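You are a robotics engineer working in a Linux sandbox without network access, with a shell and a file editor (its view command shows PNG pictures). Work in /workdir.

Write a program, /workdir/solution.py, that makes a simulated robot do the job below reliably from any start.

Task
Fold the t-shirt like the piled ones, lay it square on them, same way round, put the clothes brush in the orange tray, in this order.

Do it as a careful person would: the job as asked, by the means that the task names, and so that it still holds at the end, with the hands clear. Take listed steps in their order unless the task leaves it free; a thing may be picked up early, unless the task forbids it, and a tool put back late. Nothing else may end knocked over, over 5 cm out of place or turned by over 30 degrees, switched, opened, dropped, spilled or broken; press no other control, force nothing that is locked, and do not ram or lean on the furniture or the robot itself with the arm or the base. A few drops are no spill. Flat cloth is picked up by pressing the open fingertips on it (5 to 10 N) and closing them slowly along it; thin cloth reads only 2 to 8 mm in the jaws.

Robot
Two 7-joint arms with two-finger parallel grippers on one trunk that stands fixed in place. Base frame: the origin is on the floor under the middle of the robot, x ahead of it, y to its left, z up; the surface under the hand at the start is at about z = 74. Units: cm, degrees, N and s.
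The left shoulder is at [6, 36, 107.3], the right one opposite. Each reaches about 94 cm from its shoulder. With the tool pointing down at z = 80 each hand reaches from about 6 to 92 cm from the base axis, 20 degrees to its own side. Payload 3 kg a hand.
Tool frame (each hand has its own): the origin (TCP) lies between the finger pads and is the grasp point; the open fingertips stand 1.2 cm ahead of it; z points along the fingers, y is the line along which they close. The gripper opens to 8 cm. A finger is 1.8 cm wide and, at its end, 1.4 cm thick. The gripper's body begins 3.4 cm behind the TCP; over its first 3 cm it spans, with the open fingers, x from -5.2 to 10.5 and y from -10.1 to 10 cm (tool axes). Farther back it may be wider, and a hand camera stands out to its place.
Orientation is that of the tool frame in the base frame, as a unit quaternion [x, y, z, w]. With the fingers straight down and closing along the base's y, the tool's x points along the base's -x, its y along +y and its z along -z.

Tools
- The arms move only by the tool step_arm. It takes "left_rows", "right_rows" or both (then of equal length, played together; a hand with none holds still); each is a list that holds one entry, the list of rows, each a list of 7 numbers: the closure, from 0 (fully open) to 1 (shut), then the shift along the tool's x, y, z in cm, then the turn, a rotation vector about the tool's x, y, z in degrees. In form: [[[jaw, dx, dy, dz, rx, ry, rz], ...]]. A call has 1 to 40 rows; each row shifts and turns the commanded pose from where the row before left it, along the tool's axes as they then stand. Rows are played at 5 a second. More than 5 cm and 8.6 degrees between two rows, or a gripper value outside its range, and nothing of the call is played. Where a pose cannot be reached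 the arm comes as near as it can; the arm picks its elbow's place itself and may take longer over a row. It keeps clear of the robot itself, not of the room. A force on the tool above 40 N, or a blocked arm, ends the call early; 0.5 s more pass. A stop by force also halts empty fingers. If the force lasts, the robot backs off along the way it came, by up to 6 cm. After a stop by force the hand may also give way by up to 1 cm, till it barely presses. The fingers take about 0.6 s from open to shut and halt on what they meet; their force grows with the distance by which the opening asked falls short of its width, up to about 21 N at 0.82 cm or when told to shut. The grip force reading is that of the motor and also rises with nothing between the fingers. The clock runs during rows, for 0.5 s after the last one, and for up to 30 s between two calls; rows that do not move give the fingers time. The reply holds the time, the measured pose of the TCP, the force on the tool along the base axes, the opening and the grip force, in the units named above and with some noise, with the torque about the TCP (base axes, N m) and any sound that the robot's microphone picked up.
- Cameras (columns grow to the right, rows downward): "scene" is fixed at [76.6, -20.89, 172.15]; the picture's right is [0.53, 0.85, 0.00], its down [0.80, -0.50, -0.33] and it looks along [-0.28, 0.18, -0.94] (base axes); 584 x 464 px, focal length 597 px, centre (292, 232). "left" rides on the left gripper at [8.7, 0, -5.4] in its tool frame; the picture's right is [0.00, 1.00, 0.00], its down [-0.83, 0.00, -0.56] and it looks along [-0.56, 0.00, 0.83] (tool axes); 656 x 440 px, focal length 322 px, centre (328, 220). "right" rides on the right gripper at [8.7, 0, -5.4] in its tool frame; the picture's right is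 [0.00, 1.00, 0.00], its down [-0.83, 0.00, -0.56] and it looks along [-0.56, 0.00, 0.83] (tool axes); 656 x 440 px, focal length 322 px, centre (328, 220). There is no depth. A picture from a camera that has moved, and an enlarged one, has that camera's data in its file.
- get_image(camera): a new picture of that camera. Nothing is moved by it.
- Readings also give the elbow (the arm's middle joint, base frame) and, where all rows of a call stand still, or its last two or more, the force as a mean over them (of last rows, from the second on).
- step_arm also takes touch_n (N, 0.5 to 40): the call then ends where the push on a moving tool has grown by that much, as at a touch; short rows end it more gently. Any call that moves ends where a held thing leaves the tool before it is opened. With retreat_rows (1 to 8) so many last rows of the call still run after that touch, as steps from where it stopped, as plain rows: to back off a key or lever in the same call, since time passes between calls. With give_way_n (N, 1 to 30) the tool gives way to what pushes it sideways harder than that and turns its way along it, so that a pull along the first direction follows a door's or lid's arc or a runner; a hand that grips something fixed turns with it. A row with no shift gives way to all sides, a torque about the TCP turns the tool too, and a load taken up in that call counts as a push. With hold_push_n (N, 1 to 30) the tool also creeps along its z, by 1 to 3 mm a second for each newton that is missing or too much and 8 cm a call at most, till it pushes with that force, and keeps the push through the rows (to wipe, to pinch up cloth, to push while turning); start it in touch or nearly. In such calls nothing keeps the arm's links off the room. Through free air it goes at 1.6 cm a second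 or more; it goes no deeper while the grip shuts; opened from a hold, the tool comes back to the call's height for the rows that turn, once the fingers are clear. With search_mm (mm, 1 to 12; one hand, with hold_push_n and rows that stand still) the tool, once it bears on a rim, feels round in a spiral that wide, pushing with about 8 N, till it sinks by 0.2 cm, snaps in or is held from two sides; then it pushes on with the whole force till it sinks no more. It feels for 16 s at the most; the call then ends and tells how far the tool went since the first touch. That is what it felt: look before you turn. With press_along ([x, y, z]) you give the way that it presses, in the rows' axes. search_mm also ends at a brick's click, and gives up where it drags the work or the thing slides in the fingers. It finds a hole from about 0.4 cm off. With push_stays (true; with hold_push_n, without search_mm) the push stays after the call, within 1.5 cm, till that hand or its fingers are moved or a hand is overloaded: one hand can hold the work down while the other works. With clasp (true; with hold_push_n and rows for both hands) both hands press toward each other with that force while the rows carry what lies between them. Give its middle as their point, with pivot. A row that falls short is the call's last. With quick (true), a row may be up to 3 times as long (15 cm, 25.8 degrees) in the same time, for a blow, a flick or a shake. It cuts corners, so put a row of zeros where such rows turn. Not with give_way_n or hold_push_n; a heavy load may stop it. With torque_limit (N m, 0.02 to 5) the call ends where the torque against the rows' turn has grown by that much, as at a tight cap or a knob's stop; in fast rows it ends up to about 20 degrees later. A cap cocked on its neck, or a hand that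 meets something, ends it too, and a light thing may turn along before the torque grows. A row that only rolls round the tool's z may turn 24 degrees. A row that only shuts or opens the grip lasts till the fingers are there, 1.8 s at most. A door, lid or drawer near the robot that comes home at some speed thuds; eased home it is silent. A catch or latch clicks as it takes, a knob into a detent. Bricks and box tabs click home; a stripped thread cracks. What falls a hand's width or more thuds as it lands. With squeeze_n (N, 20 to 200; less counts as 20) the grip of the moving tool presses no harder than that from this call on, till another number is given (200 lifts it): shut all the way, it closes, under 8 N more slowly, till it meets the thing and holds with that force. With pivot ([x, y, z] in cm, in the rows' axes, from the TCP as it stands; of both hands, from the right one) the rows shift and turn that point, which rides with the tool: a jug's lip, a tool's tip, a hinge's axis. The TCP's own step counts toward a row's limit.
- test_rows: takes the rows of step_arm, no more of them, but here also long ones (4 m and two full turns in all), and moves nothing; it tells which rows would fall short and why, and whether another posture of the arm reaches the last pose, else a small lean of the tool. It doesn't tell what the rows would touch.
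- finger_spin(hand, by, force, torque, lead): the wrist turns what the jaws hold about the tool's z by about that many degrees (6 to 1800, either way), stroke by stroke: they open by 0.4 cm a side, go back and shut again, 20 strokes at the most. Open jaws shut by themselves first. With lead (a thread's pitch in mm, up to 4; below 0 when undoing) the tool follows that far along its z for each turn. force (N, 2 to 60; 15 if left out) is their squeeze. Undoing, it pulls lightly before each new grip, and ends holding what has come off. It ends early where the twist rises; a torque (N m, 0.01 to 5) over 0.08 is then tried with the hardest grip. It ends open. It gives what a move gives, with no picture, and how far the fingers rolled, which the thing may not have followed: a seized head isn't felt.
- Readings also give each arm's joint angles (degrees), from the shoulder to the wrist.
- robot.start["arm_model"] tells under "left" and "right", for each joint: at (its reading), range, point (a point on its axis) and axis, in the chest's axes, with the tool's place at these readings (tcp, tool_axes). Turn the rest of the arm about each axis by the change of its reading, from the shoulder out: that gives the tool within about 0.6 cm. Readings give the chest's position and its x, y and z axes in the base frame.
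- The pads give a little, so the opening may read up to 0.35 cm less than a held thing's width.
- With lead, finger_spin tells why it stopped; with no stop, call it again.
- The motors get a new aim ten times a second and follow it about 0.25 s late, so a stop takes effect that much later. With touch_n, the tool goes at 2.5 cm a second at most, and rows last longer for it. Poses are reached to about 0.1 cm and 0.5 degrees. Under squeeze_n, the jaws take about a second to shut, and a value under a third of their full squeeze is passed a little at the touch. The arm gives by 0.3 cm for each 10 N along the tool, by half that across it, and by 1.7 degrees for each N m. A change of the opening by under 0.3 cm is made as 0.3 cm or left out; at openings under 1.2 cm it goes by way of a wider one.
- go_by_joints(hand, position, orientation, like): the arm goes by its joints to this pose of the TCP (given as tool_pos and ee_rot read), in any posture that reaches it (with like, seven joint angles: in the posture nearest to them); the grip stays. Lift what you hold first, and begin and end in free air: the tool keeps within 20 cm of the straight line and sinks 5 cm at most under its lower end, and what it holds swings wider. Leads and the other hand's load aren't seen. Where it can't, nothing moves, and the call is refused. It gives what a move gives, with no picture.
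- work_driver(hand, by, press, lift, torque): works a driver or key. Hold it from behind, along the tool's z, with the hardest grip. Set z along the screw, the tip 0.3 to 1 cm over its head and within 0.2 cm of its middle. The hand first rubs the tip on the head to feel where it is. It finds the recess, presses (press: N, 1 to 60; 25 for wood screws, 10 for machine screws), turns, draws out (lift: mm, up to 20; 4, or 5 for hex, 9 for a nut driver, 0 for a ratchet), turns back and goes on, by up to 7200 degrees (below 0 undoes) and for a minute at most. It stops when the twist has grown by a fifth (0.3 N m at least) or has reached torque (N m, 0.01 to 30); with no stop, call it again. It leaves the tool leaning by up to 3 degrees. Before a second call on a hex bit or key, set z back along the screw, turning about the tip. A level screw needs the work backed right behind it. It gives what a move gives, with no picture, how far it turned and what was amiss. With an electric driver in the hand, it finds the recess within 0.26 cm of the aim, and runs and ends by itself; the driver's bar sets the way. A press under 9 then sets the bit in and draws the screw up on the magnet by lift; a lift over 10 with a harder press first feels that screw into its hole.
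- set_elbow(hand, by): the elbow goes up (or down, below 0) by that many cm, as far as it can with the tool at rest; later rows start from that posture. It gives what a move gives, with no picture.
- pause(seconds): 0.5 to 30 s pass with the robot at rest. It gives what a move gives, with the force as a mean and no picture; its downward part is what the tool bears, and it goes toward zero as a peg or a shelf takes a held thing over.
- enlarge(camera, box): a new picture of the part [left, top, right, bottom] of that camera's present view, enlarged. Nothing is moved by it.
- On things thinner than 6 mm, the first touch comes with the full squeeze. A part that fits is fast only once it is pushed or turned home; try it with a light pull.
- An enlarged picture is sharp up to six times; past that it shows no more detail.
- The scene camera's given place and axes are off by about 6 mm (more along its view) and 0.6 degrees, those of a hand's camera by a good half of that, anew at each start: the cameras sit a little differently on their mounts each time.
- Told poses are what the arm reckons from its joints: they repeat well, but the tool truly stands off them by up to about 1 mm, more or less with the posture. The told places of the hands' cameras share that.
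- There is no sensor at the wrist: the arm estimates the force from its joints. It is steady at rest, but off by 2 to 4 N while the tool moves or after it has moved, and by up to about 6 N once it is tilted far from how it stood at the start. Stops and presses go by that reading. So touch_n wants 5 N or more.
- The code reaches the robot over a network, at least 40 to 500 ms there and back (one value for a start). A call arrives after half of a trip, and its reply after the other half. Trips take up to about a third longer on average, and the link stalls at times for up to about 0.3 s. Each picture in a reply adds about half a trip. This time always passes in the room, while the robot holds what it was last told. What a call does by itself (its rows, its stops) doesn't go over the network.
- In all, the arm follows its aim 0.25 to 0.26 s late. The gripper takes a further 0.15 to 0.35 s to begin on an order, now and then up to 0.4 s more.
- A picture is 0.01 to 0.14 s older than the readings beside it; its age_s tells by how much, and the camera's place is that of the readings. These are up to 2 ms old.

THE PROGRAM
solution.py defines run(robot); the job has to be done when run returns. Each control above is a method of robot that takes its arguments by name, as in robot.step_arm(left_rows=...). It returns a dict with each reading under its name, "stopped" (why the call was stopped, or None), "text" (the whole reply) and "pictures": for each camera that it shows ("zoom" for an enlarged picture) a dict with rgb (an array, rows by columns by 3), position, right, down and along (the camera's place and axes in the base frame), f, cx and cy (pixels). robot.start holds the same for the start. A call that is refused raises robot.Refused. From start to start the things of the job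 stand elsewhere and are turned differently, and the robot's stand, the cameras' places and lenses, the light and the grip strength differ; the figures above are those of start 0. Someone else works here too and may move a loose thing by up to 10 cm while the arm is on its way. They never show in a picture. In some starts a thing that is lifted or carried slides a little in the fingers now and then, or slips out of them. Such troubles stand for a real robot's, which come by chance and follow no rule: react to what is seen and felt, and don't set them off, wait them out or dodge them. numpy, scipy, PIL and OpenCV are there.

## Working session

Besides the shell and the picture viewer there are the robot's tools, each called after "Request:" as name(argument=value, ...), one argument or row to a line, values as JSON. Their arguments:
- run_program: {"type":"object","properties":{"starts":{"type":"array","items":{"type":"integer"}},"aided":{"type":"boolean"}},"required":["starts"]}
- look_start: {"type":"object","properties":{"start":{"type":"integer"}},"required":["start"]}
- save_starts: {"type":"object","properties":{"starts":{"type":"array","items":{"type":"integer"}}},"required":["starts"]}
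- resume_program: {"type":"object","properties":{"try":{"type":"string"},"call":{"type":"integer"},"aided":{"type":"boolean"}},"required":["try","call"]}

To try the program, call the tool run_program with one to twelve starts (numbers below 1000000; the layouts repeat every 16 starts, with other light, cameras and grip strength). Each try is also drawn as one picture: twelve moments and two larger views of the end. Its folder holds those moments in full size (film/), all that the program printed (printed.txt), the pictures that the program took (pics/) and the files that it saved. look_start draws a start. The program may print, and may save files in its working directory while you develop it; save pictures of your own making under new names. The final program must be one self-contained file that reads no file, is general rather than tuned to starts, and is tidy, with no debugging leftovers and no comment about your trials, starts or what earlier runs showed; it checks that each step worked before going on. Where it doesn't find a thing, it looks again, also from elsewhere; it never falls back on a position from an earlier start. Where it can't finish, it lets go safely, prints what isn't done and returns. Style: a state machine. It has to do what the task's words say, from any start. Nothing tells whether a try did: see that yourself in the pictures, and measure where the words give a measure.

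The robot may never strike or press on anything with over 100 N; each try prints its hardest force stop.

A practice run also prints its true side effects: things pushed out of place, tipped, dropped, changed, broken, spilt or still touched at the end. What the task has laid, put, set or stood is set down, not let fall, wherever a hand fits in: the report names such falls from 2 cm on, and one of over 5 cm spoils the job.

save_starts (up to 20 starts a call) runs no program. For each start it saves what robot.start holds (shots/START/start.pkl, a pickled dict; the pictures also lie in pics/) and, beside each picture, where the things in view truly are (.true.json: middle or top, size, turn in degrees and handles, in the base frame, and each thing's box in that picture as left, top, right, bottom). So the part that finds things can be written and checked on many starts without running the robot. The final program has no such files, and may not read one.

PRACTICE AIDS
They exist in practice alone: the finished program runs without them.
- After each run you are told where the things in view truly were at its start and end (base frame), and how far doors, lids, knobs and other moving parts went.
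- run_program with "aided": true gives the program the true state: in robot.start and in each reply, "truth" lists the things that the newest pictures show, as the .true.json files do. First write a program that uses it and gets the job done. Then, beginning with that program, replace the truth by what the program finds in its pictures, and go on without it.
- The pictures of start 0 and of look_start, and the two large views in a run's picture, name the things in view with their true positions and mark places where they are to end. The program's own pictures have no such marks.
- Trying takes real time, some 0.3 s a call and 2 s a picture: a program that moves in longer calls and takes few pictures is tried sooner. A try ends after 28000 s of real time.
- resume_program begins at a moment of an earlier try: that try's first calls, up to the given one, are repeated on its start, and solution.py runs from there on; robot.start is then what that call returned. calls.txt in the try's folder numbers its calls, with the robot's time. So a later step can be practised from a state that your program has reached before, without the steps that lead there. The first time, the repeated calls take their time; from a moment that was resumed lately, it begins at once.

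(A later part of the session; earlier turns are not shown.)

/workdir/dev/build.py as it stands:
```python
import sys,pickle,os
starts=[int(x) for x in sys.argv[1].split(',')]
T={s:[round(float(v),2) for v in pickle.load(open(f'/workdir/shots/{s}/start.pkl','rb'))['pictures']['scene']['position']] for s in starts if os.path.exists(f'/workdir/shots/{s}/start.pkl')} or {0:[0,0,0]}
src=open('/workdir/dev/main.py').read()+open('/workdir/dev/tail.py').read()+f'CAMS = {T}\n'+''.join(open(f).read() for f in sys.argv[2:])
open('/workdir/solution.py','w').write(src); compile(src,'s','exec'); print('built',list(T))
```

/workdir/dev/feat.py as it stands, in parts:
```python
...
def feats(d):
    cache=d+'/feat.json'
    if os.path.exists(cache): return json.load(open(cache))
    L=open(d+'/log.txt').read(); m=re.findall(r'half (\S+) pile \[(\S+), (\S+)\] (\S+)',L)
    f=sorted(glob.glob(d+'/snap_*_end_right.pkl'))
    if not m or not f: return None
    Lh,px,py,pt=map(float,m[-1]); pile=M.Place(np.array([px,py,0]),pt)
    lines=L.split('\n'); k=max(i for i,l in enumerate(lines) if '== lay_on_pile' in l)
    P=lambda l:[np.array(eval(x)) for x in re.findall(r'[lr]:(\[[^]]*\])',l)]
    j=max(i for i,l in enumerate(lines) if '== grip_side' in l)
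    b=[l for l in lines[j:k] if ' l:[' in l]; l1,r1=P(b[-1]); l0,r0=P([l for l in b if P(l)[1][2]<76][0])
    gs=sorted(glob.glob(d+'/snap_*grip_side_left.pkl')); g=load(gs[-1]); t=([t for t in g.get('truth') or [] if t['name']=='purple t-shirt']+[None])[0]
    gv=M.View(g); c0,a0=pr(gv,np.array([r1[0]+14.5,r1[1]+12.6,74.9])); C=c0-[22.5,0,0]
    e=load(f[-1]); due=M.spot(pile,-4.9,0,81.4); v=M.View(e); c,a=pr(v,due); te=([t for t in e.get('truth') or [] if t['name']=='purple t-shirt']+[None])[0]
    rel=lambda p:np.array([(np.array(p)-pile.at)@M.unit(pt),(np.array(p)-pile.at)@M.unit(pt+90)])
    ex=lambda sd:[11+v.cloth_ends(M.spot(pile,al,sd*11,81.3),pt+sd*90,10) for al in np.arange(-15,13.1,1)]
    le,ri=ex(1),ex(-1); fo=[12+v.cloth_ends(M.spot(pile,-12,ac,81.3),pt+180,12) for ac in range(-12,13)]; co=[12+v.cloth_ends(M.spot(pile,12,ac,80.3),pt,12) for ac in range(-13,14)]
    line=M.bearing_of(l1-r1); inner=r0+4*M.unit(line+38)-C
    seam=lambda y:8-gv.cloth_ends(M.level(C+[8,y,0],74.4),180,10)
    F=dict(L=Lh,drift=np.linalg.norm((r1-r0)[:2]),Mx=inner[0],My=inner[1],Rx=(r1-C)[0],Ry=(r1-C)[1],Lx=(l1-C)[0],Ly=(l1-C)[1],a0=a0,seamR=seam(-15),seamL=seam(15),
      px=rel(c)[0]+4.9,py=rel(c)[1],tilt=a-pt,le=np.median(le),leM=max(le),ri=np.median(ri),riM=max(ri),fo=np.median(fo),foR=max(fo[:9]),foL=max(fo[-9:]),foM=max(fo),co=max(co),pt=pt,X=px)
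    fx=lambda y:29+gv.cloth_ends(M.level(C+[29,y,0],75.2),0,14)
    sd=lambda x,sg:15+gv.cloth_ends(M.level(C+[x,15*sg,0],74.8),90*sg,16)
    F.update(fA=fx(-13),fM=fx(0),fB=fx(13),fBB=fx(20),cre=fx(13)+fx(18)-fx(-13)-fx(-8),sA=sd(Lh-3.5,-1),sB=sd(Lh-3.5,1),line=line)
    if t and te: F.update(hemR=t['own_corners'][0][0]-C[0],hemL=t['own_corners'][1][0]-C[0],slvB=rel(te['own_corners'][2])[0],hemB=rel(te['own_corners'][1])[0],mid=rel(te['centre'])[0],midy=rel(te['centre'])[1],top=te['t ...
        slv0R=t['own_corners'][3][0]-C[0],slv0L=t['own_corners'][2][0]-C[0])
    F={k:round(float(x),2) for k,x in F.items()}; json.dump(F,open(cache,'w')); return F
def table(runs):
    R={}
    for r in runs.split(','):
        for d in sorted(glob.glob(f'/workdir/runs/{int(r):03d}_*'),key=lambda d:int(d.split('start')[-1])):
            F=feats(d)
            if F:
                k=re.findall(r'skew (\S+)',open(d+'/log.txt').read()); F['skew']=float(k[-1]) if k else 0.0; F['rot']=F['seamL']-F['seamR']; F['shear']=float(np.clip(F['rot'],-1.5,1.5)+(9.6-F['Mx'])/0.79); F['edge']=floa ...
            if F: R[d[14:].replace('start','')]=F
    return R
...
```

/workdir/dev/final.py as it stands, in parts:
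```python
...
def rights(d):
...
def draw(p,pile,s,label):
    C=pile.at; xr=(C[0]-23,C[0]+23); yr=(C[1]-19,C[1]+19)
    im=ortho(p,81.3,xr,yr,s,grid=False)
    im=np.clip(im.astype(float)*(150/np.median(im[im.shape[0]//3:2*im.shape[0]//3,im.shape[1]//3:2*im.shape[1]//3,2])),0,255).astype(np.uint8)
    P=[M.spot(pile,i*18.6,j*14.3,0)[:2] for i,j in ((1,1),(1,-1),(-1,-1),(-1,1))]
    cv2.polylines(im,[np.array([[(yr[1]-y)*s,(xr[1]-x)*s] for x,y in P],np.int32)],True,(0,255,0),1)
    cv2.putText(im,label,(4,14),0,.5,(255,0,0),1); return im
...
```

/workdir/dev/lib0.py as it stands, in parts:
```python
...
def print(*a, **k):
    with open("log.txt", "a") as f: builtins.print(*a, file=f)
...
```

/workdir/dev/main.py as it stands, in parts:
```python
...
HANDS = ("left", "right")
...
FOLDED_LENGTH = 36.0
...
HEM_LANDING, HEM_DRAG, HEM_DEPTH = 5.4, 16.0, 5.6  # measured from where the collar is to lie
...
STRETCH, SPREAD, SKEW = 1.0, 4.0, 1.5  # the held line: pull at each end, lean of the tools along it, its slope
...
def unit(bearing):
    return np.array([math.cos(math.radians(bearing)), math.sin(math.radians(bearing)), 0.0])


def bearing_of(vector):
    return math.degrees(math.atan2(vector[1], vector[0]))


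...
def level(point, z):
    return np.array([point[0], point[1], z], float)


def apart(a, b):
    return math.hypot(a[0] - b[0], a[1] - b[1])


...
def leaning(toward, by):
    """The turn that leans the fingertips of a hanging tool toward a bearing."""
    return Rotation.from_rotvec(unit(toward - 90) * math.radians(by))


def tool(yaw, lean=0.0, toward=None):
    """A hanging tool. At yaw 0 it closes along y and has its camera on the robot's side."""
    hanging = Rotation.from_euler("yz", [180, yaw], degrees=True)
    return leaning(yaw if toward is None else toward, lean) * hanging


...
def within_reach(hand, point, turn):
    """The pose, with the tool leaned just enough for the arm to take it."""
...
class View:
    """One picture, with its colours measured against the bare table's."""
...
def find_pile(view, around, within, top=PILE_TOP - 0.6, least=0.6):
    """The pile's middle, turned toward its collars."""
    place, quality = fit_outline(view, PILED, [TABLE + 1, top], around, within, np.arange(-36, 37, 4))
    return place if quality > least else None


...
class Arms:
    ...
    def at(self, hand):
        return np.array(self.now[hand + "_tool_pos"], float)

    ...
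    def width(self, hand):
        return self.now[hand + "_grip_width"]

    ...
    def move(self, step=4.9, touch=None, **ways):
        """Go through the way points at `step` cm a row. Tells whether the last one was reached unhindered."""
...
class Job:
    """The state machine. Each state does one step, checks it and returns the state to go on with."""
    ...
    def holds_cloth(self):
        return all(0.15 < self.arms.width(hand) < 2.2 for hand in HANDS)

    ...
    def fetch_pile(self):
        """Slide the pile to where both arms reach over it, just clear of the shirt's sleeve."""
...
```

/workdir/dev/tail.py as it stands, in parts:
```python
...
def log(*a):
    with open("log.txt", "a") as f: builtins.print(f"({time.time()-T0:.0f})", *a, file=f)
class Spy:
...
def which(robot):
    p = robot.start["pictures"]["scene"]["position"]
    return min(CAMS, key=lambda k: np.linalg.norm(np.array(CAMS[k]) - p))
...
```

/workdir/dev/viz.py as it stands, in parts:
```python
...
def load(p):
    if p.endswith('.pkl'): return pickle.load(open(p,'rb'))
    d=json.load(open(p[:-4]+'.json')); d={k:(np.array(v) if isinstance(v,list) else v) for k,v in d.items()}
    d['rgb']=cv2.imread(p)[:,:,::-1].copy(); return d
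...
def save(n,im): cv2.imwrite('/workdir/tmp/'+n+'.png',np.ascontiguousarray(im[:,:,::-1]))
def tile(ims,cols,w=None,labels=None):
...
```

Request:
run_program(
  starts=[232,233,234,235,236,237,238,239,240,241,242,243],
)

```text
start 232: the program ran to its end; ended at 318 s after 164 calls; force stops 0; side effects: none; picture: runs/089_start232/film.png
truly, at the start (base frame, cm): purple t-shirt middle [55.5, -27.8, 75.1], its own corners (two of the hem, then the upper outer ends) [[53.8, -14.0, 77.4], [85.5, -23.6, 74.2], [46.4, 2.7, 74.1], [56.0, -61.2, 74.1]], the middle of its top edge [33.9, -33.5, 74.2], 53% lying open; clothes brush middle [41.2, 13.8, 75.8], turned -49.0 degrees; crew tray top [72.0, 15.0, 74.4], turned -90.0 degrees; orange tray middle [72.0, 15.0, 75.7], turned -90.0 degrees
truly, at the end (base frame, cm): purple t-shirt middle [53.9, -82.9, 81.0], its own corners (two of the hem, then the upper outer ends) [[68.7, -77.7, 80.0], [64.0, -82.0, 80.0], [57.1, -83.2, 79.9], [61.5, -87.0, 81.4]], the middle of its top edge [72.1, -80.2, 80.0], 28% lying open; clothes brush middle [72.3, 15.3, 76.2], turned -90.0 degrees; crew tray top [72.1, 15.1, 74.4], turned -90.0 degrees
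The job is done.

start 233: the program ran to its end; ended at 320 s after 167 calls; force stops 0; side effects: none; picture: runs/089_start233/film.png
truly, at the start (base frame, cm): purple t-shirt middle [56.8, -19.4, 75.1], its own corners (two of the hem, then the upper outer ends) [[55.0, -5.6, 77.4], [86.7, -15.1, 74.2], [47.6, 11.1, 74.1], [57.4, -52.8, 74.1]], the middle of its top edge [35.2, -25.2, 74.2], 53% lying open; clothes brush middle [55.2, 24.8, 75.8], turned 75.0 degrees; crew tray top [72.0, 25.0, 74.4], turned -90.0 degrees; orange tray middle [72.0, 25.0, 75.7], turned -90.0 degrees
truly, at the end (base frame, cm): purple t-shirt middle [57.2, -72.1, 81.2], its own corners (two of the hem, then the upper outer ends) [[69.4, -68.0, 80.0], [64.5, -68.7, 80.3], [62.5, -72.2, 80.0], [65.4, -75.2, 81.4]], the middle of its top edge [76.1, -69.3, 80.0], 28% lying open; clothes brush middle [71.3, 24.7, 76.2], turned 90.0 degrees; crew tray top [71.6, 25.0, 74.4], turned -90.0 degrees; orange tray middle [71.6, 25.0, 75.7], turned -90.0 degrees; folded purple t-shirt middle [60.2, -71.5, 78.9], turned -84.0 degrees; folded purple t-shirt middle [60.2, -70.9, 76.9], turned -83.0 degrees
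The job is done.

start 234: the program ran to its end; ended at 329 s after 169 calls; force stops 0; side effects: none; picture: runs/089_start234/film.png
truly, at the start (base frame, cm): purple t-shirt middle [51.8, -14.4, 75.1], its own corners (two of the hem, then the upper outer ends) [[50.1, -0.6, 77.4], [81.7, -10.1, 74.2], [42.6, 16.1, 74.1], [52.4, -47.8, 74.1]], the middle of its top edge [30.2, -20.2, 74.2], 53% lying open; clothes brush middle [53.4, 28.4, 75.8], turned 71.0 degrees; crew tray top [67.0, 30.0, 74.4], turned -90.0 degrees; orange tray middle [67.0, 30.0, 75.7], turned -90.0 degrees
truly, at the end (base frame, cm): purple t-shirt middle [48.0, -67.6, 81.0], its own corners (two of the hem, then the upper outer ends) [[41.2, -67.1, 80.3], [46.2, -66.5, 80.0], [53.7, -66.0, 80.0], [58.5, -70.0, 80.1]], the middle of its top edge [68.6, -69.6, 80.0], 30% lying open; clothes brush middle [67.1, 30.3, 76.2], turned 90.0 degrees; crew tray top [67.2, 30.0, 74.4], turned -90.0 degrees; orange tray middle [67.2, 30.0, 75.7], turned -90.0 degrees; folded purple t-shirt middle [53.4, -65.9, 78.9], turned -95.0 degrees; folded purple t-shirt middle [53.5, -65.4, 76.9], turned -94.0 degrees; folded purple t-shirt middle [52.8, -65.9, 75.0], turned -96.0 degrees
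The job is done.

start 235: the program ran to its end; ended at 362 s after 166 calls; force stops 0; side effects: none; picture: runs/089_start235/film.png
truly, at the start (base frame, cm): purple t-shirt middle [46.8, -24.4, 75.1], its own corners (two of the hem, then the upper outer ends) [[45.0, -10.6, 77.4], [76.7, -20.1, 74.2], [37.6, 6.1, 74.1], [47.4, -57.8, 74.1]], the middle of its top edge [25.2, -30.2, 74.2], 53% lying open; clothes brush middle [38.0, 24.7, 75.8], turned 9.0 degrees; crew tray top [62.0, 20.0, 74.4], turned -90.0 degrees; orange tray middle [62.0, 20.0, 75.7], turned -90.0 degrees
truly, at the end (base frame, cm): purple t-shirt middle [50.1, -78.7, 81.0], its own corners (two of the hem, then the upper outer ends) [[63.4, -73.8, 80.0], [63.1, -81.1, 80.0], [53.5, -79.3, 80.0], [57.3, -81.5, 81.0]], the middle of its top edge [67.6, -78.8, 80.0], 28% lying open; clothes brush middle [62.6, 20.3, 76.2], turned 90.0 degrees; crew tray top [62.4, 20.0, 74.4], turned -90.0 degrees; orange tray middle [62.4, 20.0, 75.7], turned -90.0 degrees
The job is done.

start 236: the program ran to its end; ended at 387 s after 168 calls; force stops 1, the hardest at 40 N; side effects: none; picture: runs/089_start236/film.png
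truly, at the start (base frame, cm): purple t-shirt middle [51.8, -34.4, 75.1], its own corners (two of the hem, then the upper outer ends) [[50.1, -20.6, 77.4], [81.7, -30.1, 74.2], [42.6, -3.9, 74.1], [52.4, -67.8, 74.1]], the middle of its top edge [30.2, -40.2, 74.2], 53% lying open; clothes brush middle [38.6, 11.5, 75.8], turned -23.0 degrees; crew tray top [67.0, 10.0, 74.4], turned -90.0 degrees; orange tray middle [67.0, 10.0, 75.7], turned -90.0 degrees
truly, at the end (base frame, cm): purple t-shirt middle [45.6, -89.3, 81.1], its own corners (two of the hem, then the upper outer ends) [[56.5, -86.5, 80.1], [54.0, -89.5, 80.9], [50.1, -89.6, 80.0], [53.8, -92.6, 81.1]], the middle of its top edge [63.8, -86.5, 80.0], 28% lying open; clothes brush middle [66.8, 10.3, 76.2], turned -90.0 degrees; crew tray top [66.9, 10.0, 74.4], turned -90.0 degrees
The job is done.

start 237: the program ran to its end; ended at 406 s after 203 calls; force stops 0; side effects: none; picture: runs/089_start237/film.png
truly, at the start (base frame, cm): purple t-shirt middle [46.8, -14.4, 75.1], its own corners (two of the hem, then the upper outer ends) [[45.1, -0.6, 77.4], [76.7, -10.1, 74.2], [37.6, 16.1, 74.1], [47.4, -47.8, 74.1]], the middle of its top edge [25.2, -20.2, 74.2], 53% lying open; clothes brush middle [28.9, 25.3, 75.8], turned -168.0 degrees; crew tray top [62.0, 30.0, 74.4], turned -90.0 degrees; orange tray middle [62.0, 30.0, 75.7], turned -90.0 degrees
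truly, at the end (base frame, cm): purple t-shirt middle [40.6, -68.6, 81.1], its own corners (two of the hem, then the upper outer ends) [[54.9, -64.9, 80.0], [53.8, -72.3, 80.0], [46.3, -70.4, 80.0], [46.9, -70.5, 81.5]], the middle of its top edge [57.6, -70.1, 80.0], 27% lying open; clothes brush middle [62.1, 30.8, 76.2], turned -91.0 degrees; crew tray top [62.0, 29.4, 74.4], turned -91.0 degrees; orange tray middle [62.0, 29.4, 75.7], turned -91.0 degrees; folded purple t-shirt middle [41.4, -68.1, 78.9], turned -95.0 degrees; folded purple t-shirt middle [41.5, -67.6, 76.9], turned -94.0 degrees; folded purple t-shirt middle [40.9, -68.0, 75.0], turned -97.0 degrees
The job is done.

start 238: the program ran to its end; ended at 318 s after 164 calls; force stops 0; side effects: none; picture: runs/089_start238/film.png
truly, at the start (base frame, cm): purple t-shirt middle [61.8, -24.4, 75.1], its own corners (two of the hem, then the upper outer ends) [[60.0, -10.6, 77.4], [91.7, -20.1, 74.2], [52.6, 6.1, 74.1], [62.4, -57.8, 74.1]], the middle of its top edge [40.2, -30.2, 74.2], 53% lying open; clothes brush middle [47.9, 17.1, 75.8], turned -75.0 degrees; crew tray top [77.0, 20.0, 74.4], turned -90.0 degrees; orange tray middle [77.0, 20.0, 75.7], turned -90.0 degrees
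truly, at the end (base frame, cm): purple t-shirt middle [56.9, -74.4, 81.1], its own corners (two of the hem, then the upper outer ends) [[69.4, -72.4, 80.1], [68.8, -75.9, 80.1], [61.5, -75.5, 80.0], [64.1, -78.3, 81.2]], the middle of its top edge [74.9, -76.3, 80.0], 27% lying open; clothes brush middle [76.8, 20.1, 76.2], turned -90.0 degrees; crew tray top [76.7, 19.9, 74.4], turned -90.0 degrees
The job is done.

start 239: the program ran to its end; ended at 360 s after 167 calls; force stops 0; side effects: none; picture: runs/089_start239/film.png
truly, at the start (base frame, cm): purple t-shirt middle [62.5, -27.8, 75.1], its own corners (two of the hem, then the upper outer ends) [[60.8, -14.0, 77.4], [92.5, -23.6, 74.2], [53.4, 2.7, 74.3], [63.0, -61.2, 74.1]], the middle of its top edge [40.9, -33.5, 74.2], 53% lying open; clothes brush middle [56.6, 5.9, 75.8], turned -3.0 degrees; crew tray top [77.0, 15.0, 74.4], turned -90.0 degrees; orange tray middle [77.0, 15.0, 75.7], turned -90.0 degrees
truly, at the end (base frame, cm): purple t-shirt middle [57.5, -78.2, 81.2], its own corners (two of the hem, then the upper outer ends) [[70.0, -74.5, 80.0], [66.9, -76.0, 80.7], [64.0, -78.4, 80.1], [63.9, -81.4, 81.0]], the middle of its top edge [76.4, -77.9, 80.0], 28% lying open; clothes brush middle [76.8, 14.4, 76.2], turned -90.0 degrees; crew tray top [77.1, 14.8, 74.4], turned -90.0 degrees
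The job is done.

start 240: the program ran to its end; ended at 381 s after 193 calls; force stops 0; side effects: none; picture: runs/089_start240/film.png
truly, at the start (base frame, cm): purple t-shirt middle [63.6, -33.6, 75.1], its own corners (two of the hem, then the upper outer ends) [[61.9, -19.8, 77.4], [93.6, -29.3, 74.2], [54.4, -3.1, 74.1], [64.2, -67.0, 74.1]], the middle of its top edge [42.0, -39.3, 74.2], 53% lying open; clothes brush middle [58.6, 3.2, 75.8], turned 172.0 degrees; crew tray top [77.0, 10.0, 74.4], turned -90.0 degrees; orange tray middle [77.0, 10.0, 75.7], turned -90.0 degrees
truly, at the end (base frame, cm): purple t-shirt middle [54.0, -86.4, 81.1], its own corners (two of the hem, then the upper outer ends) [[65.0, -81.0, 80.2], [65.8, -84.3, 80.3], [59.8, -83.8, 80.0], [61.9, -88.4, 81.7]], the middle of its top edge [72.4, -81.7, 80.0], 29% lying open; clothes brush middle [76.4, 10.7, 76.2], turned 104.0 degrees; crew tray top [76.5, 10.0, 74.4], turned -91.0 degrees
The job is done.

start 241: the program ran to its end; ended at 398 s after 169 calls; force stops 1, the hardest at 40 N; side effects: none; picture: runs/089_start241/film.png
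truly, at the start (base frame, cm): purple t-shirt middle [48.0, -17.5, 75.1], its own corners (two of the hem, then the upper outer ends) [[46.2, -3.7, 77.4], [77.9, -13.1, 74.2], [38.7, 12.9, 74.1], [48.8, -50.9, 74.1]], the middle of its top edge [26.4, -23.4, 74.2], 53% lying open; clothes brush middle [41.1, 28.7, 75.8], turned 164.0 degrees; crew tray top [62.0, 25.0, 74.4], turned -90.0 degrees; orange tray middle [62.0, 25.0, 75.7], turned -90.0 degrees
truly, at the end (base frame, cm): purple t-shirt middle [47.2, -73.6, 81.1], its own corners (two of the hem, then the upper outer ends) [[57.9, -67.8, 80.0], [57.0, -72.4, 80.0], [51.1, -73.9, 80.0], [55.1, -75.6, 80.5]], the middle of its top edge [65.1, -66.7, 80.0], 29% lying open; clothes brush middle [63.1, 25.1, 76.2], turned 90.0 degrees; crew tray top [62.5, 24.8, 74.4], turned -90.0 degrees; orange tray middle [62.5, 24.8, 75.7], turned -90.0 degrees; folded purple t-shirt middle [49.5, -72.0, 78.9], turned -75.0 degrees; folded purple t-shirt middle [49.4, -71.4, 76.9], turned -74.0 degrees; folded purple t-shirt middle [49.0, -72.1, 75.0], turned -76.0 degrees
The job is done.

start 242: the program ran to its end; ended at 345 s after 166 calls; force stops 0; side effects: none; picture: runs/089_start242/film.png
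truly, at the start (base frame, cm): purple t-shirt middle [61.8, -19.4, 75.1], its own corners (two of the hem, then the upper outer ends) [[60.0, -5.6, 77.4], [91.7, -15.1, 74.2], [52.6, 11.1, 74.1], [62.4, -52.8, 74.1]], the middle of its top edge [40.2, -25.2, 74.2], 53% lying open; clothes brush middle [63.0, 28.0, 75.8], turned -25.0 degrees; crew tray top [77.0, 25.0, 74.4], turned -90.0 degrees; orange tray middle [77.0, 25.0, 75.7], turned -90.0 degrees
truly, at the end (base frame, cm): purple t-shirt middle [56.2, -72.6, 81.2], its own corners (two of the hem, then the upper outer ends) [[69.1, -71.0, 80.0], [64.6, -69.3, 80.0], [63.1, -71.9, 80.0], [62.9, -78.5, 81.3]], the middle of its top edge [75.6, -74.0, 80.0], 28% lying open; clothes brush middle [77.0, 25.1, 76.2], turned -89.0 degrees; crew tray top [76.9, 25.1, 74.4], turned -90.0 degrees; folded purple t-shirt middle [58.8, -72.2, 78.9], turned -98.0 degrees
The job is done.

start 243: the program ran to its end; ended at 392 s after 173 calls; force stops 0; side effects: none; picture: runs/089_start243/film.png
truly, at the start (base frame, cm): purple t-shirt middle [63.1, -28.2, 75.1], its own corners (two of the hem, then the upper outer ends) [[61.2, -14.4, 77.4], [93.0, -23.7, 74.2], [53.7, 2.2, 74.1], [64.0, -61.6, 74.1]], the middle of its top edge [41.5, -34.2, 74.2], 53% lying open; clothes brush middle [47.3, 12.5, 75.8], turned -86.0 degrees; crew tray top [77.0, 15.0, 74.4], turned -90.0 degrees; orange tray middle [77.0, 15.0, 75.7], turned -90.0 degrees
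truly, at the end (base frame, cm): purple t-shirt middle [55.5, -79.0, 81.0], its own corners (two of the hem, then the upper outer ends) [[69.4, -78.1, 80.0], [68.0, -84.2, 80.0], [59.7, -82.2, 80.0], [58.9, -84.3, 81.5]], the middle of its top edge [73.5, -81.2, 80.0], 28% lying open; clothes brush middle [76.6, 15.1, 76.2], turned -90.0 degrees; crew tray top [76.8, 15.3, 74.4], turned -90.0 degrees
The job is done.
```

```bash
cd /workdir/dev; python3 final.py 89
```

```text
start     le  leM   ri  riM   fo  foM   co    px   py
089_232  13.8 14.5 14.1 14.7 17.6 18.6 18.6  1.0  1.1
089_233  14.3 14.6 13.3 14.8 18.3 20.0 17.6  1.2  0.7
089_234  14.0 14.2 15.0 15.3 19.3 20.0 17.6  1.3  0.9
089_235  13.8 14.5 14.3 14.6 17.4 17.5 18.0  1.5 -0.5
089_236  13.4 14.3 14.5 15.0 17.6 18.7 18.3  0.7  0.0
089_237  13.9 14.9 13.7 14.1 17.3 17.5 17.7  1.1 -0.5
089_238  14.2 15.1 13.4 14.0 17.4 17.5 18.6  1.1  0.5
089_239  13.5 14.1 14.0 14.8 18.6 19.8 18.0  0.4 -0.4
089_240  13.9 14.1 14.9 15.3 18.2 18.8 18.5  0.5 -0.7
089_241  14.4 14.6 15.0 15.2 17.4 17.7 17.7  0.7  1.4
089_242  13.7 14.4 13.4 13.8 18.5 19.8 19.0  0.7 -0.1
089_243  14.3 14.9 14.1 15.0 17.8 19.2 18.6  0.8  0.5
```

View /workdir/tmp/a.png

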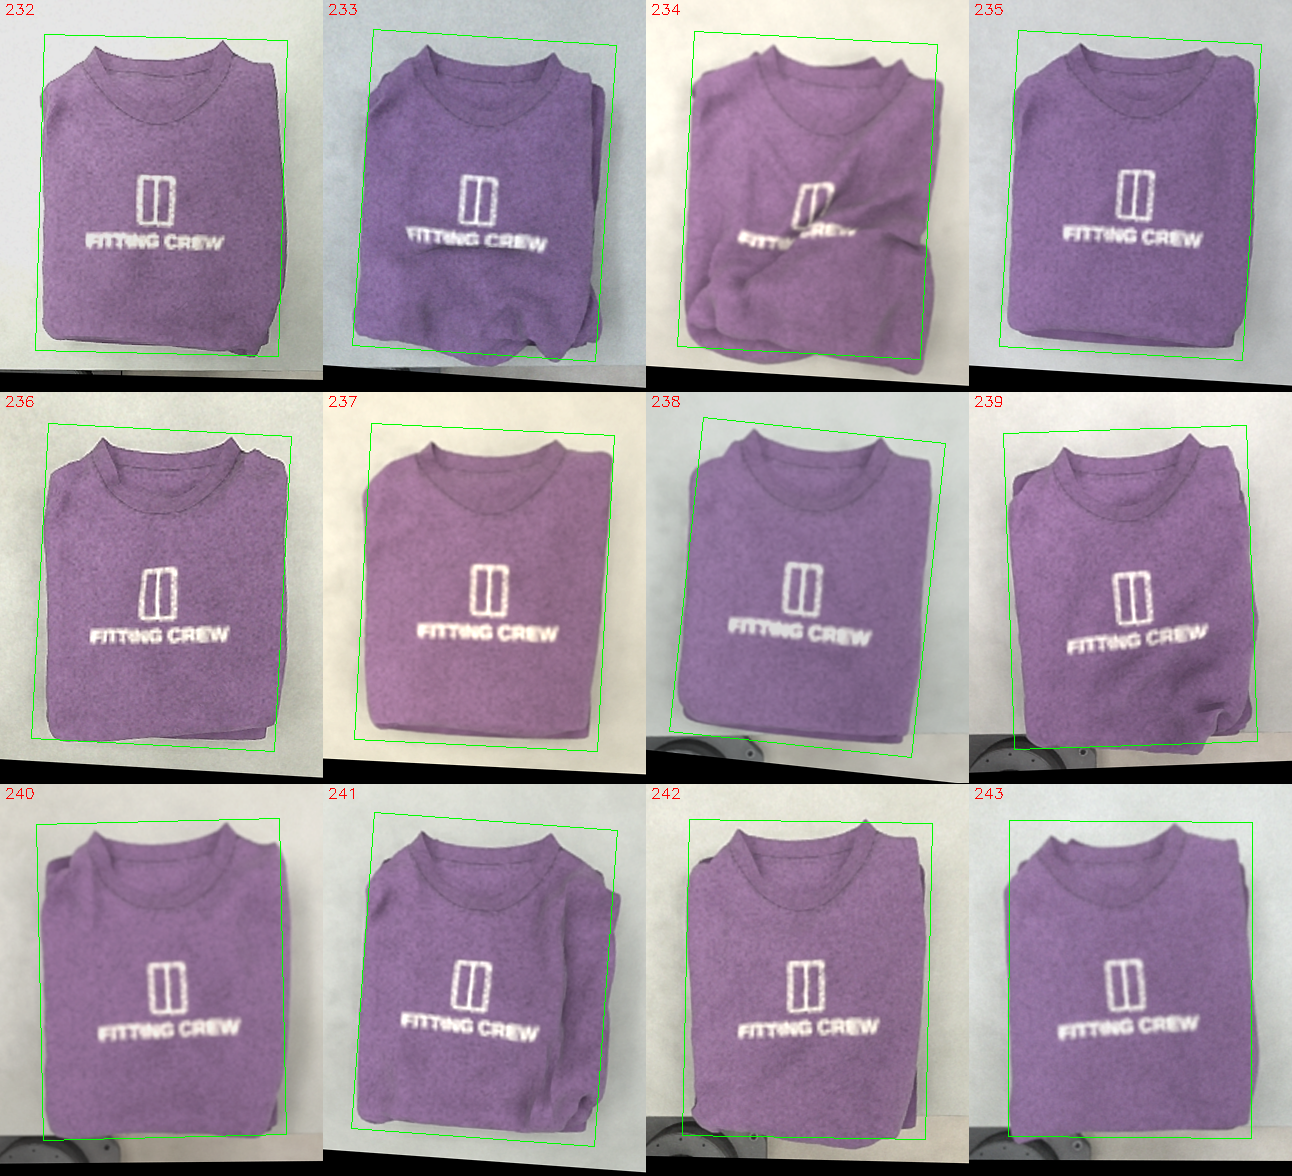

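```bash
cd /workdir/dev; K=0 python3 final.py 89; cat > st.py <<'E'
from final import *
ims=[]
for s in sys.argv[2].split(','):
    d=f'/workdir/runs/{int(sys.argv[1]):03d}_start{s}'
    for K in '012':
        os.environ['K']=K; a,b,c=map(load,rights(d)); pile=M.find_pile(M.View(a),np.array([53,-37,0]),14); ims.append(draw(b,pile,5.8,s+' '+K))
save('a',tile(ims,6))
E
python3 st.py 89 233,239,241,234,242,243
```

```text
start     le  leM   ri  riM   fo  foM   co    px   py
089_232  13.1 13.6 14.3 15.0 17.6 18.6 18.6  1.0  0.3
089_233  13.5 14.4 13.3 14.7 19.3 20.7 17.1  0.5  0.6
089_234  13.5 13.6 15.2 16.0 20.2 20.8 17.5  0.0 -0.5
089_235  12.8 13.6 14.6 14.8 17.4 17.5 17.8  1.5 -1.4
089_236  12.9 13.6 14.9 15.6 17.6 18.7 18.3  1.0 -0.8
089_237  12.9 13.9 14.0 14.5 17.4 17.5 17.7  1.3 -1.5
089_238  13.1 13.9 13.6 14.2 17.4 17.6 18.3  1.3 -0.2
089_239  12.9 13.4 14.7 15.0 18.6 19.9 17.8  0.8 -1.7
089_240  13.2 13.6 14.9 15.2 18.0 18.7 18.5  0.8 -1.1
089_241  13.1 13.4 16.1 16.3 17.4 18.0 17.9  0.7 -0.2
089_242  13.0 13.4 13.4 13.9 18.7 19.5 18.7  0.9 -0.7
089_243  13.4 14.2 14.5 15.3 17.8 19.3 18.4  0.8 -0.2
```

View /workdir/tmp/a.png

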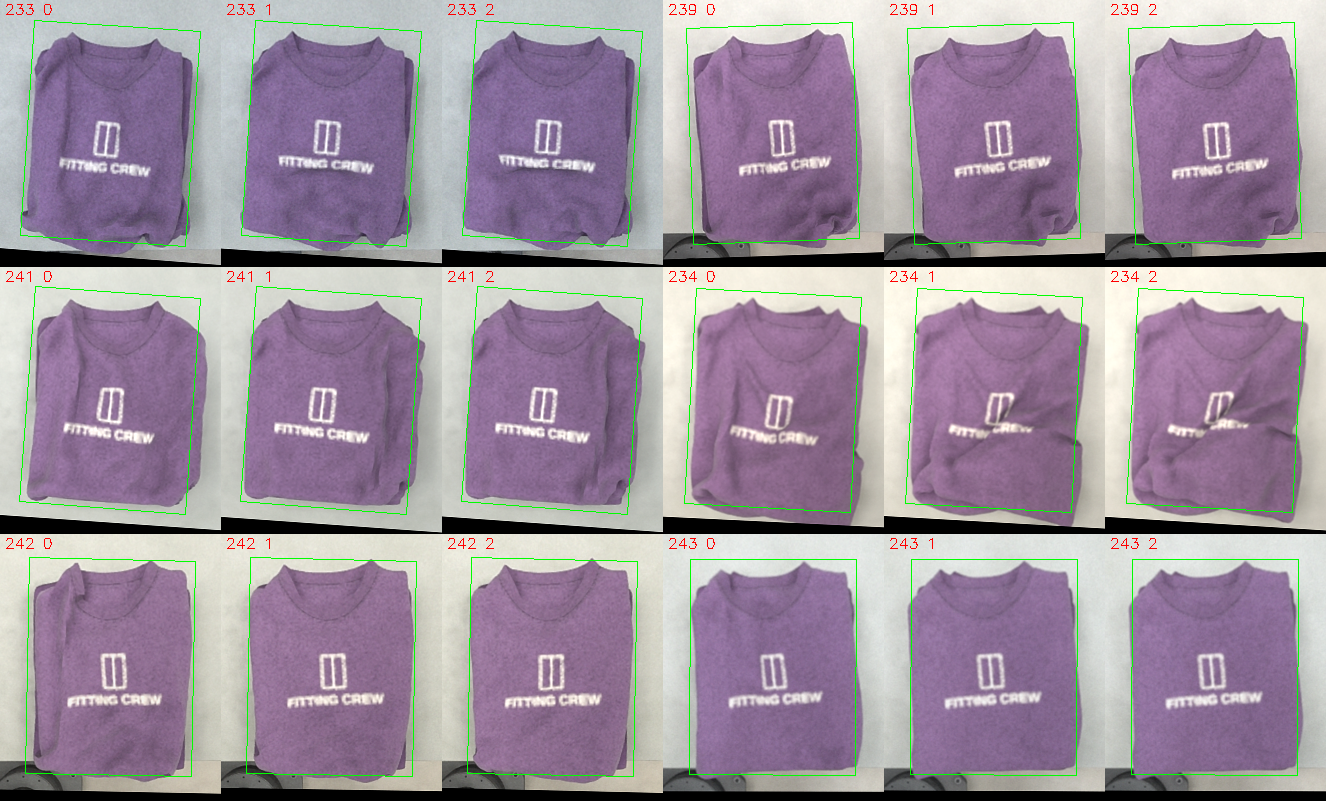

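```bash
cd /workdir/dev; cat > vs.py <<'E'
STOP_AT = None
Job.fetch_pile = lambda self: self.grip_side
Job.fetch_pile.__name__ = "fetch_pile"
def stress(self):
    arms = self.arms
    middle = (arms.at("left") + arms.at("right")) / 2
    half = apart(arms.at("left"), arms.at("right")) / 2
    line = bearing_of(arms.at("right") - arms.at("left")) % 360
    def carry(stations, step, pull):
        ways = {hand: [] for hand in HANDS}
        for point, heading in stations:
            for hand, end, yaw in zip(HANDS, (heading + 180, heading), (-65, 122)):
                ways[hand].append(within_reach(hand, np.asarray(point) + (half + pull) * unit(end), leaning(end + 180, SPREAD) * tool(heading + yaw)))
        arms.move(step, **ways)
    def hem(tag):
        t = [t for t in arms.now.get("truth") or [] if t["name"] == "purple t-shirt"]
        d = np.linalg.norm(np.array(t[0]["own_corners"][0]) - arms.at("right")) if t else -1
        log("STRESS", tag, round(d, 1), arms.now["right_force"][1], arms.width("left"), arms.width("right")); return d
    w = arms.width("right"); hem("start")
    carry([(level(middle, 80), line), (level(middle + [2, 4, 0], 92), 190), ((53, 5, 104), 205), ((55, 5, 122), 235), ((57, 3, 130), 270)], 3.5, 1.0)
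    for pull in (1, 1.5, 2, 2.5, 3, 3.5, 4, 5):
        carry([((57, 3, z), 270) for z in (130, 125.2, 130, 125.2, 130, 130)], 4.9, pull)
        if hem(pull) > 24 or not self.holds_cloth(): break
    return None
stress.__name__ = "lay_on_pile"; Job.lay_on_pile = stress
def variant(k):
    global HEM_DEPTH, HEM_LANDING, FOLDED_LENGTH
    if k % 2: HEM_DEPTH, HEM_LANDING, FOLDED_LENGTH = 4.2, 4.0, 35.3
    log("VARIANT", k % 2)
def run(robot):
    variant(list(CAMS).index(which(robot)))
    job = Job(Spy(robot)); job.arms.rest_ = job.arms.rest
    state = job.survey
    while state is not None:
        job.visits[state.__name__] += 1; state = state()
E
cat > stab.py <<'E'
import glob,sys,re
from feat import *
for d in [d for r in sys.argv[1].split(',') for d in sorted(glob.glob(f'/workdir/runs/{int(r):03d}_*'),key=lambda d:int(d.split('start')[-1]))]:
    L=open(d+'/log.txt').read(); S=re.findall(r'STRESS (\S+) (\S+) (\S+) (\S+) (\S+)',L)
    g=load(sorted(glob.glob(d+'/snap_*grip_side_left.pkl'))[-1]); t=[t for t in g['truth'] if t['name']=='purple t-shirt'][0]
    hem=[round(t['own_corners'][k][0]-t['neck'][0]+2.6,1) for k in (0,1)]
    print(d[14:].replace('start',''),'v',re.findall(r'VARIANT (.*)',L)[0],hem,'w',S[0][4],'|',*[f'{float(s[1]):.0f}/{float(s[2]):.0f}' for s in S[1:]],'| last',S[-1][0],S[-1][3],S[-1][4])
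E
python3 build.py 0,1,2,3,4,5,6,7,8,9,10,11,12,13,14,15 vs.py
```

```text
built [0, 1, 2, 3, 4, 5, 6, 7, 8, 9, 10, 11, 12, 13, 14, 15]
```

Request:
run_program(
  starts=[0,1,2,3,4,5,6,7,8,9,10,11],
  aided=true,
)

```text
start 0: the program ran to its end; ended at 118 s after 68 calls; force stops 0; side effects: crew tee is still touched; picture: runs/090_start0/film.png
truly, at the start (base frame, cm): purple t-shirt middle [63.6, -33.6, 75.1], its own corners (two of the hem, then the upper outer ends) [[61.9, -19.8, 77.4], [93.6, -29.3, 74.2], [54.4, -3.1, 74.1], [64.2, -67.0, 74.1]], the middle of its top edge [42.0, -39.3, 74.2], 53% lying open; clothes brush middle [58.6, 3.2, 75.8], turned 172.0 degrees; crew tray top [77.0, 10.0, 74.4], turned -90.0 degrees; orange tray middle [77.0, 10.0, 75.7], turned -90.0 degrees
truly, at the end (base frame, cm): purple t-shirt middle [58.2, -23.2, 105.9], its own corners (two of the hem, then the upper outer ends) [[57.8, -17.1, 120.1], [63.5, -33.3, 97.7], [58.2, -40.7, 92.2], [64.5, -23.8, 112.8]], the middle of its top edge [56.5, -21.4, 123.0], 13% lying open; clothes brush middle [81.2, 29.1, 75.8], turned 90.0 degrees; crew tray top [79.7, 10.1, 74.4], turned -90.0 degrees

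start 1: the program ran to its end; ended at 129 s after 72 calls; force stops 5, the hardest at 46 N; side effects: crew tray was pushed out of place; crew tee is still touched; picture: runs/090_start1/film.png
truly, at the start (base frame, cm): purple t-shirt middle [48.0, -17.5, 75.1], its own corners (two of the hem, then the upper outer ends) [[46.2, -3.7, 77.4], [77.9, -13.1, 74.2], [38.7, 12.9, 74.1], [48.8, -50.9, 74.1]], the middle of its top edge [26.4, -23.4, 74.2], 53% lying open; clothes brush middle [41.1, 28.7, 75.8], turned 164.0 degrees; crew tray top [62.0, 25.0, 74.4], turned -90.0 degrees; orange tray middle [62.0, 25.0, 75.7], turned -90.0 degrees
truly, at the end (base frame, cm): purple t-shirt middle [55.8, 3.8, 112.9], its own corners (two of the hem, then the upper outer ends) [[58.5, -8.6, 119.6], [64.8, -5.4, 97.0], [51.3, -2.1, 84.9], [61.1, -3.1, 110.5]], the middle of its top edge [53.9, -15.5, 119.3], 13% lying open; clothes brush middle [71.1, 44.5, 75.8], turned 90.0 degrees; crew tray top [73.0, 24.9, 74.4], turned -90.0 degrees

start 2: the program ran to its end; ended at 121 s after 71 calls; force stops 3, the hardest at 48 N; side effects: crew tee is still touched; picture: runs/090_start2/film.png
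truly, at the start (base frame, cm): purple t-shirt middle [61.8, -19.4, 75.1], its own corners (two of the hem, then the upper outer ends) [[60.0, -5.6, 77.4], [91.7, -15.1, 74.2], [52.6, 11.1, 74.1], [62.4, -52.8, 74.1]], the middle of its top edge [40.2, -25.2, 74.2], 53% lying open; clothes brush middle [63.0, 28.0, 75.8], turned -25.0 degrees; crew tray top [77.0, 25.0, 74.4], turned -90.0 degrees
truly, at the end (base frame, cm): purple t-shirt middle [56.5, 10.8, 110.4], its own corners (two of the hem, then the upper outer ends) [[63.1, 28.7, 98.1], [57.5, 39.6, 87.2], [54.4, -4.1, 84.8], [59.2, -3.1, 110.4]], the middle of its top edge [54.5, -16.3, 119.6], 18% lying open; clothes brush middle [80.4, 44.3, 75.8], turned -90.0 degrees; crew tray top [79.6, 25.0, 74.4], turned -90.0 degrees

start 3: the program ran to its end; ended at 127 s after 71 calls; force stops 0; side effects: crew tee is still touched; picture: runs/090_start3/film.png
truly, at the start (base frame, cm): purple t-shirt middle [63.1, -28.2, 75.1], its own corners (two of the hem, then the upper outer ends) [[61.2, -14.4, 77.4], [93.0, -23.7, 74.2], [53.7, 2.2, 74.1], [64.0, -61.6, 74.1]], the middle of its top edge [41.5, -34.2, 74.2], 53% lying open; clothes brush middle [47.3, 12.5, 75.8], turned -86.0 degrees; crew tray top [77.0, 15.0, 74.4], turned -90.0 degrees; orange tray middle [77.0, 15.0, 75.7], turned -90.0 degrees
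truly, at the end (base frame, cm): purple t-shirt middle [56.4, 0.3, 111.3], its own corners (two of the hem, then the upper outer ends) [[56.6, -11.8, 117.9], [62.5, -4.2, 94.6], [49.7, -4.6, 84.4], [63.4, -1.4, 112.7]], the middle of its top edge [52.5, -16.8, 119.4], 12% lying open; clothes brush middle [81.0, 33.7, 75.8], turned -90.0 degrees; crew tray top [79.3, 15.1, 74.4], turned -90.0 degrees

start 4: the program ran to its end; ended at 129 s after 71 calls; force stops 4, the hardest at 51 N; side effects: crew tee is still touched; picture: runs/090_start4/film.png
truly, at the start (base frame, cm): purple t-shirt middle [55.3, -23.1, 75.1], its own corners (two of the hem, then the upper outer ends) [[53.7, -9.2, 77.4], [85.3, -19.0, 74.2], [46.4, 7.5, 74.1], [55.7, -56.5, 74.1]], the middle of its top edge [33.6, -28.7, 74.2], 53% lying open; clothes brush middle [48.0, 19.1, 75.8], turned 22.0 degrees; crew tray top [72.0, 20.0, 74.4], turned -90.0 degrees; orange tray middle [72.0, 20.0, 75.7], turned -90.0 degrees
truly, at the end (base frame, cm): purple t-shirt middle [56.0, 5.6, 112.3], its own corners (two of the hem, then the upper outer ends) [[58.1, -8.3, 119.2], [63.0, -1.6, 94.3], [53.1, 1.2, 83.0], [61.5, -1.5, 112.1]], the middle of its top edge [55.2, -14.0, 117.2], 12% lying open; clothes brush middle [76.1, 38.6, 75.8], turned 89.0 degrees; crew tray top [74.9, 20.1, 74.4], turned -90.0 degrees

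start 5: the program ran to its end; ended at 129 s after 68 calls; force stops 0; side effects: crew tray was pushed out of place; crew tee is still touched; picture: runs/090_start5/film.png
truly, at the start (base frame, cm): purple t-shirt middle [51.8, -19.4, 75.1], its own corners (two of the hem, then the upper outer ends) [[50.1, -5.6, 77.4], [81.7, -15.1, 74.2], [42.6, 11.1, 74.1], [52.4, -52.8, 74.1]], the middle of its top edge [30.2, -25.2, 74.2], 53% lying open; clothes brush middle [55.6, 33.0, 75.8], turned 79.0 degrees; crew tray top [67.0, 25.0, 74.4], turned -90.0 degrees; orange tray middle [67.0, 25.0, 75.7], turned -90.0 degrees
truly, at the end (base frame, cm): purple t-shirt middle [56.8, 9.5, 110.5], its own corners (two of the hem, then the upper outer ends) [[60.9, 18.9, 97.3], [59.9, 18.1, 83.8], [54.6, -0.3, 84.3], [61.8, -0.5, 111.7]], the middle of its top edge [54.8, -14.8, 118.5], 13% lying open; clothes brush middle [71.1, 44.0, 75.8], turned 90.0 degrees; crew tray top [73.0, 25.0, 74.4], turned -90.0 degrees

start 6: the program ran to its end; ended at 115 s after 68 calls; force stops 0; side effects: crew tee is still touched; picture: runs/090_start6/film.png
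truly, at the start (base frame, cm): purple t-shirt middle [56.8, -29.4, 75.1], its own corners (two of the hem, then the upper outer ends) [[55.0, -15.6, 77.4], [86.7, -25.1, 74.2], [47.6, 1.1, 74.1], [57.4, -62.8, 74.1]], the middle of its top edge [35.2, -35.2, 74.2], 53% lying open; clothes brush middle [46.6, 9.2, 75.8], turned -176.0 degrees; crew tray top [72.0, 15.0, 74.4], turned -90.0 degrees; orange tray middle [72.0, 15.0, 75.7], turned -90.0 degrees
truly, at the end (base frame, cm): purple t-shirt middle [57.1, 8.5, 110.5], its own corners (two of the hem, then the upper outer ends) [[65.3, 17.1, 98.5], [59.2, 18.6, 82.6], [54.0, -1.3, 83.7], [61.8, -1.4, 111.8]], the middle of its top edge [54.7, -15.2, 118.1], 13% lying open; clothes brush middle [76.1, 33.7, 75.8], turned -90.0 degrees; crew tray top [75.1, 15.1, 74.4], turned -90.0 degrees

start 7: the program ran to its end; ended at 120 s after 71 calls; force stops 4, the hardest at 52 N; side effects: crew tee is still touched; picture: runs/090_start7/film.png
truly, at the start (base frame, cm): purple t-shirt middle [61.8, -24.4, 75.1], its own corners (two of the hem, then the upper outer ends) [[60.1, -10.6, 77.4], [91.7, -20.1, 74.2], [52.6, 6.1, 74.1], [62.4, -57.8, 74.1]], the middle of its top edge [40.2, -30.2, 74.2], 53% lying open; clothes brush middle [60.7, 17.6, 75.8], turned -176.0 degrees; crew tray top [77.0, 20.0, 74.4], turned -90.0 degrees; orange tray middle [77.0, 20.0, 75.7], turned -90.0 degrees
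truly, at the end (base frame, cm): purple t-shirt middle [55.5, 4.3, 112.4], its own corners (two of the hem, then the upper outer ends) [[55.5, -10.1, 117.7], [60.9, -5.8, 91.7], [50.0, 2.8, 84.9], [60.9, -1.0, 110.5]], the middle of its top edge [53.1, -12.5, 117.7], 12% lying open; clothes brush middle [81.0, 39.3, 75.8], turned -91.0 degrees; crew tray top [79.7, 20.1, 74.4], turned -89.0 degrees

start 8: the program ran to its end; ended at 117 s after 71 calls; force stops 4, the hardest at 48 N; side effects: crew tee is still touched; picture: runs/090_start8/film.png
truly, at the start (base frame, cm): purple t-shirt middle [55.5, -27.8, 75.1], its own corners (two of the hem, then the upper outer ends) [[53.8, -14.0, 77.4], [85.5, -23.6, 74.2], [46.4, 2.7, 74.1], [56.0, -61.2, 74.1]], the middle of its top edge [33.9, -33.5, 74.2], 53% lying open; clothes brush middle [41.2, 13.8, 75.8], turned -49.0 degrees; crew tray top [72.0, 15.0, 74.4], turned -90.0 degrees; orange tray middle [72.0, 15.0, 75.7], turned -90.0 degrees
truly, at the end (base frame, cm): purple t-shirt middle [55.8, 11.2, 109.5], its own corners (two of the hem, then the upper outer ends) [[63.6, 27.3, 95.9], [55.1, 32.4, 82.3], [54.0, -2.6, 83.3], [61.5, -0.4, 110.1]], the middle of its top edge [54.4, -15.6, 118.9], 18% lying open; clothes brush middle [75.3, 33.1, 75.8], turned -90.0 degrees; crew tray top [75.0, 15.3, 74.4], turned -90.0 degrees

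start 9: the program ran to its end; ended at 133 s after 66 calls; force stops 0; side effects: crew tee is still touched; picture: runs/090_start9/film.png
truly, at the start (base frame, cm): purple t-shirt middle [56.8, -19.4, 75.1], its own corners (two of the hem, then the upper outer ends) [[55.0, -5.6, 77.4], [86.7, -15.1, 74.2], [47.6, 11.1, 74.1], [57.4, -52.8, 74.1]], the middle of its top edge [35.2, -25.2, 74.2], 53% lying open; clothes brush middle [55.2, 24.8, 75.8], turned 75.0 degrees; crew tray top [72.0, 25.0, 74.4], turned -90.0 degrees; orange tray middle [72.0, 25.0, 75.7], turned -90.0 degrees
truly, at the end (base frame, cm): purple t-shirt middle [56.8, 8.8, 110.9], its own corners (two of the hem, then the upper outer ends) [[65.3, 16.1, 98.5], [57.9, 9.6, 85.1], [54.5, 0.4, 84.0], [62.3, -1.0, 110.7]], the middle of its top edge [54.9, -14.1, 118.3], 13% lying open; clothes brush middle [76.1, 44.3, 75.8], turned 90.0 degrees; crew tray top [74.7, 25.0, 74.4], turned -90.0 degrees

start 10: the program ran to its end; ended at 125 s after 66 calls; force stops 0; side effects: crew tray was pushed out of place; crew tee is still touched; picture: runs/090_start10/film.png
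truly, at the start (base frame, cm): purple t-shirt middle [51.8, -14.4, 75.1], its own corners (two of the hem, then the upper outer ends) [[50.1, -0.6, 77.4], [81.7, -10.1, 74.2], [42.6, 16.1, 74.1], [52.4, -47.8, 74.1]], the middle of its top edge [30.2, -20.2, 74.2], 53% lying open; clothes brush middle [53.4, 28.4, 75.8], turned 71.0 degrees; crew tray top [67.0, 30.0, 74.4], turned -90.0 degrees; orange tray middle [67.0, 30.0, 75.7], turned -90.0 degrees
truly, at the end (base frame, cm): purple t-shirt middle [56.1, 9.9, 110.6], its own corners (two of the hem, then the upper outer ends) [[61.8, 17.6, 97.9], [57.2, 16.3, 85.3], [53.1, 0.6, 84.1], [61.2, -0.2, 109.7]], the middle of its top edge [55.7, -13.3, 117.5], 14% lying open; clothes brush middle [71.2, 46.0, 75.8], turned 90.0 degrees; crew tray top [73.0, 30.1, 74.4], turned -90.0 degrees

start 11: the program ran to its end; ended at 149 s after 89 calls; force stops 2, the hardest at 51 N; side effects: crew tray was pushed out of place; crew tee is still touched; picture: runs/090_start11/film.png
truly, at the start (base frame, cm): purple t-shirt middle [46.8, -24.4, 75.1], its own corners (two of the hem, then the upper outer ends) [[45.0, -10.6, 77.4], [76.7, -20.1, 74.2], [37.6, 6.1, 74.1], [47.4, -57.8, 74.1]], the middle of its top edge [25.2, -30.2, 74.2], 53% lying open; clothes brush middle [38.0, 24.7, 75.8], turned 9.0 degrees; crew tray top [62.0, 20.0, 74.4], turned -90.0 degrees; orange tray middle [62.0, 20.0, 75.7], turned -90.0 degrees
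truly, at the end (base frame, cm): purple t-shirt middle [56.1, 3.0, 113.5], its own corners (two of the hem, then the upper outer ends) [[57.5, -14.2, 120.6], [59.1, -9.9, 93.3], [53.0, -0.1, 84.8], [59.6, -3.4, 110.4]], the middle of its top edge [53.7, -14.4, 118.9], 11% lying open; clothes brush middle [71.1, 39.9, 75.8], turned 90.0 degrees; crew tray top [73.0, 20.0, 74.4], turned -90.0 degrees
```

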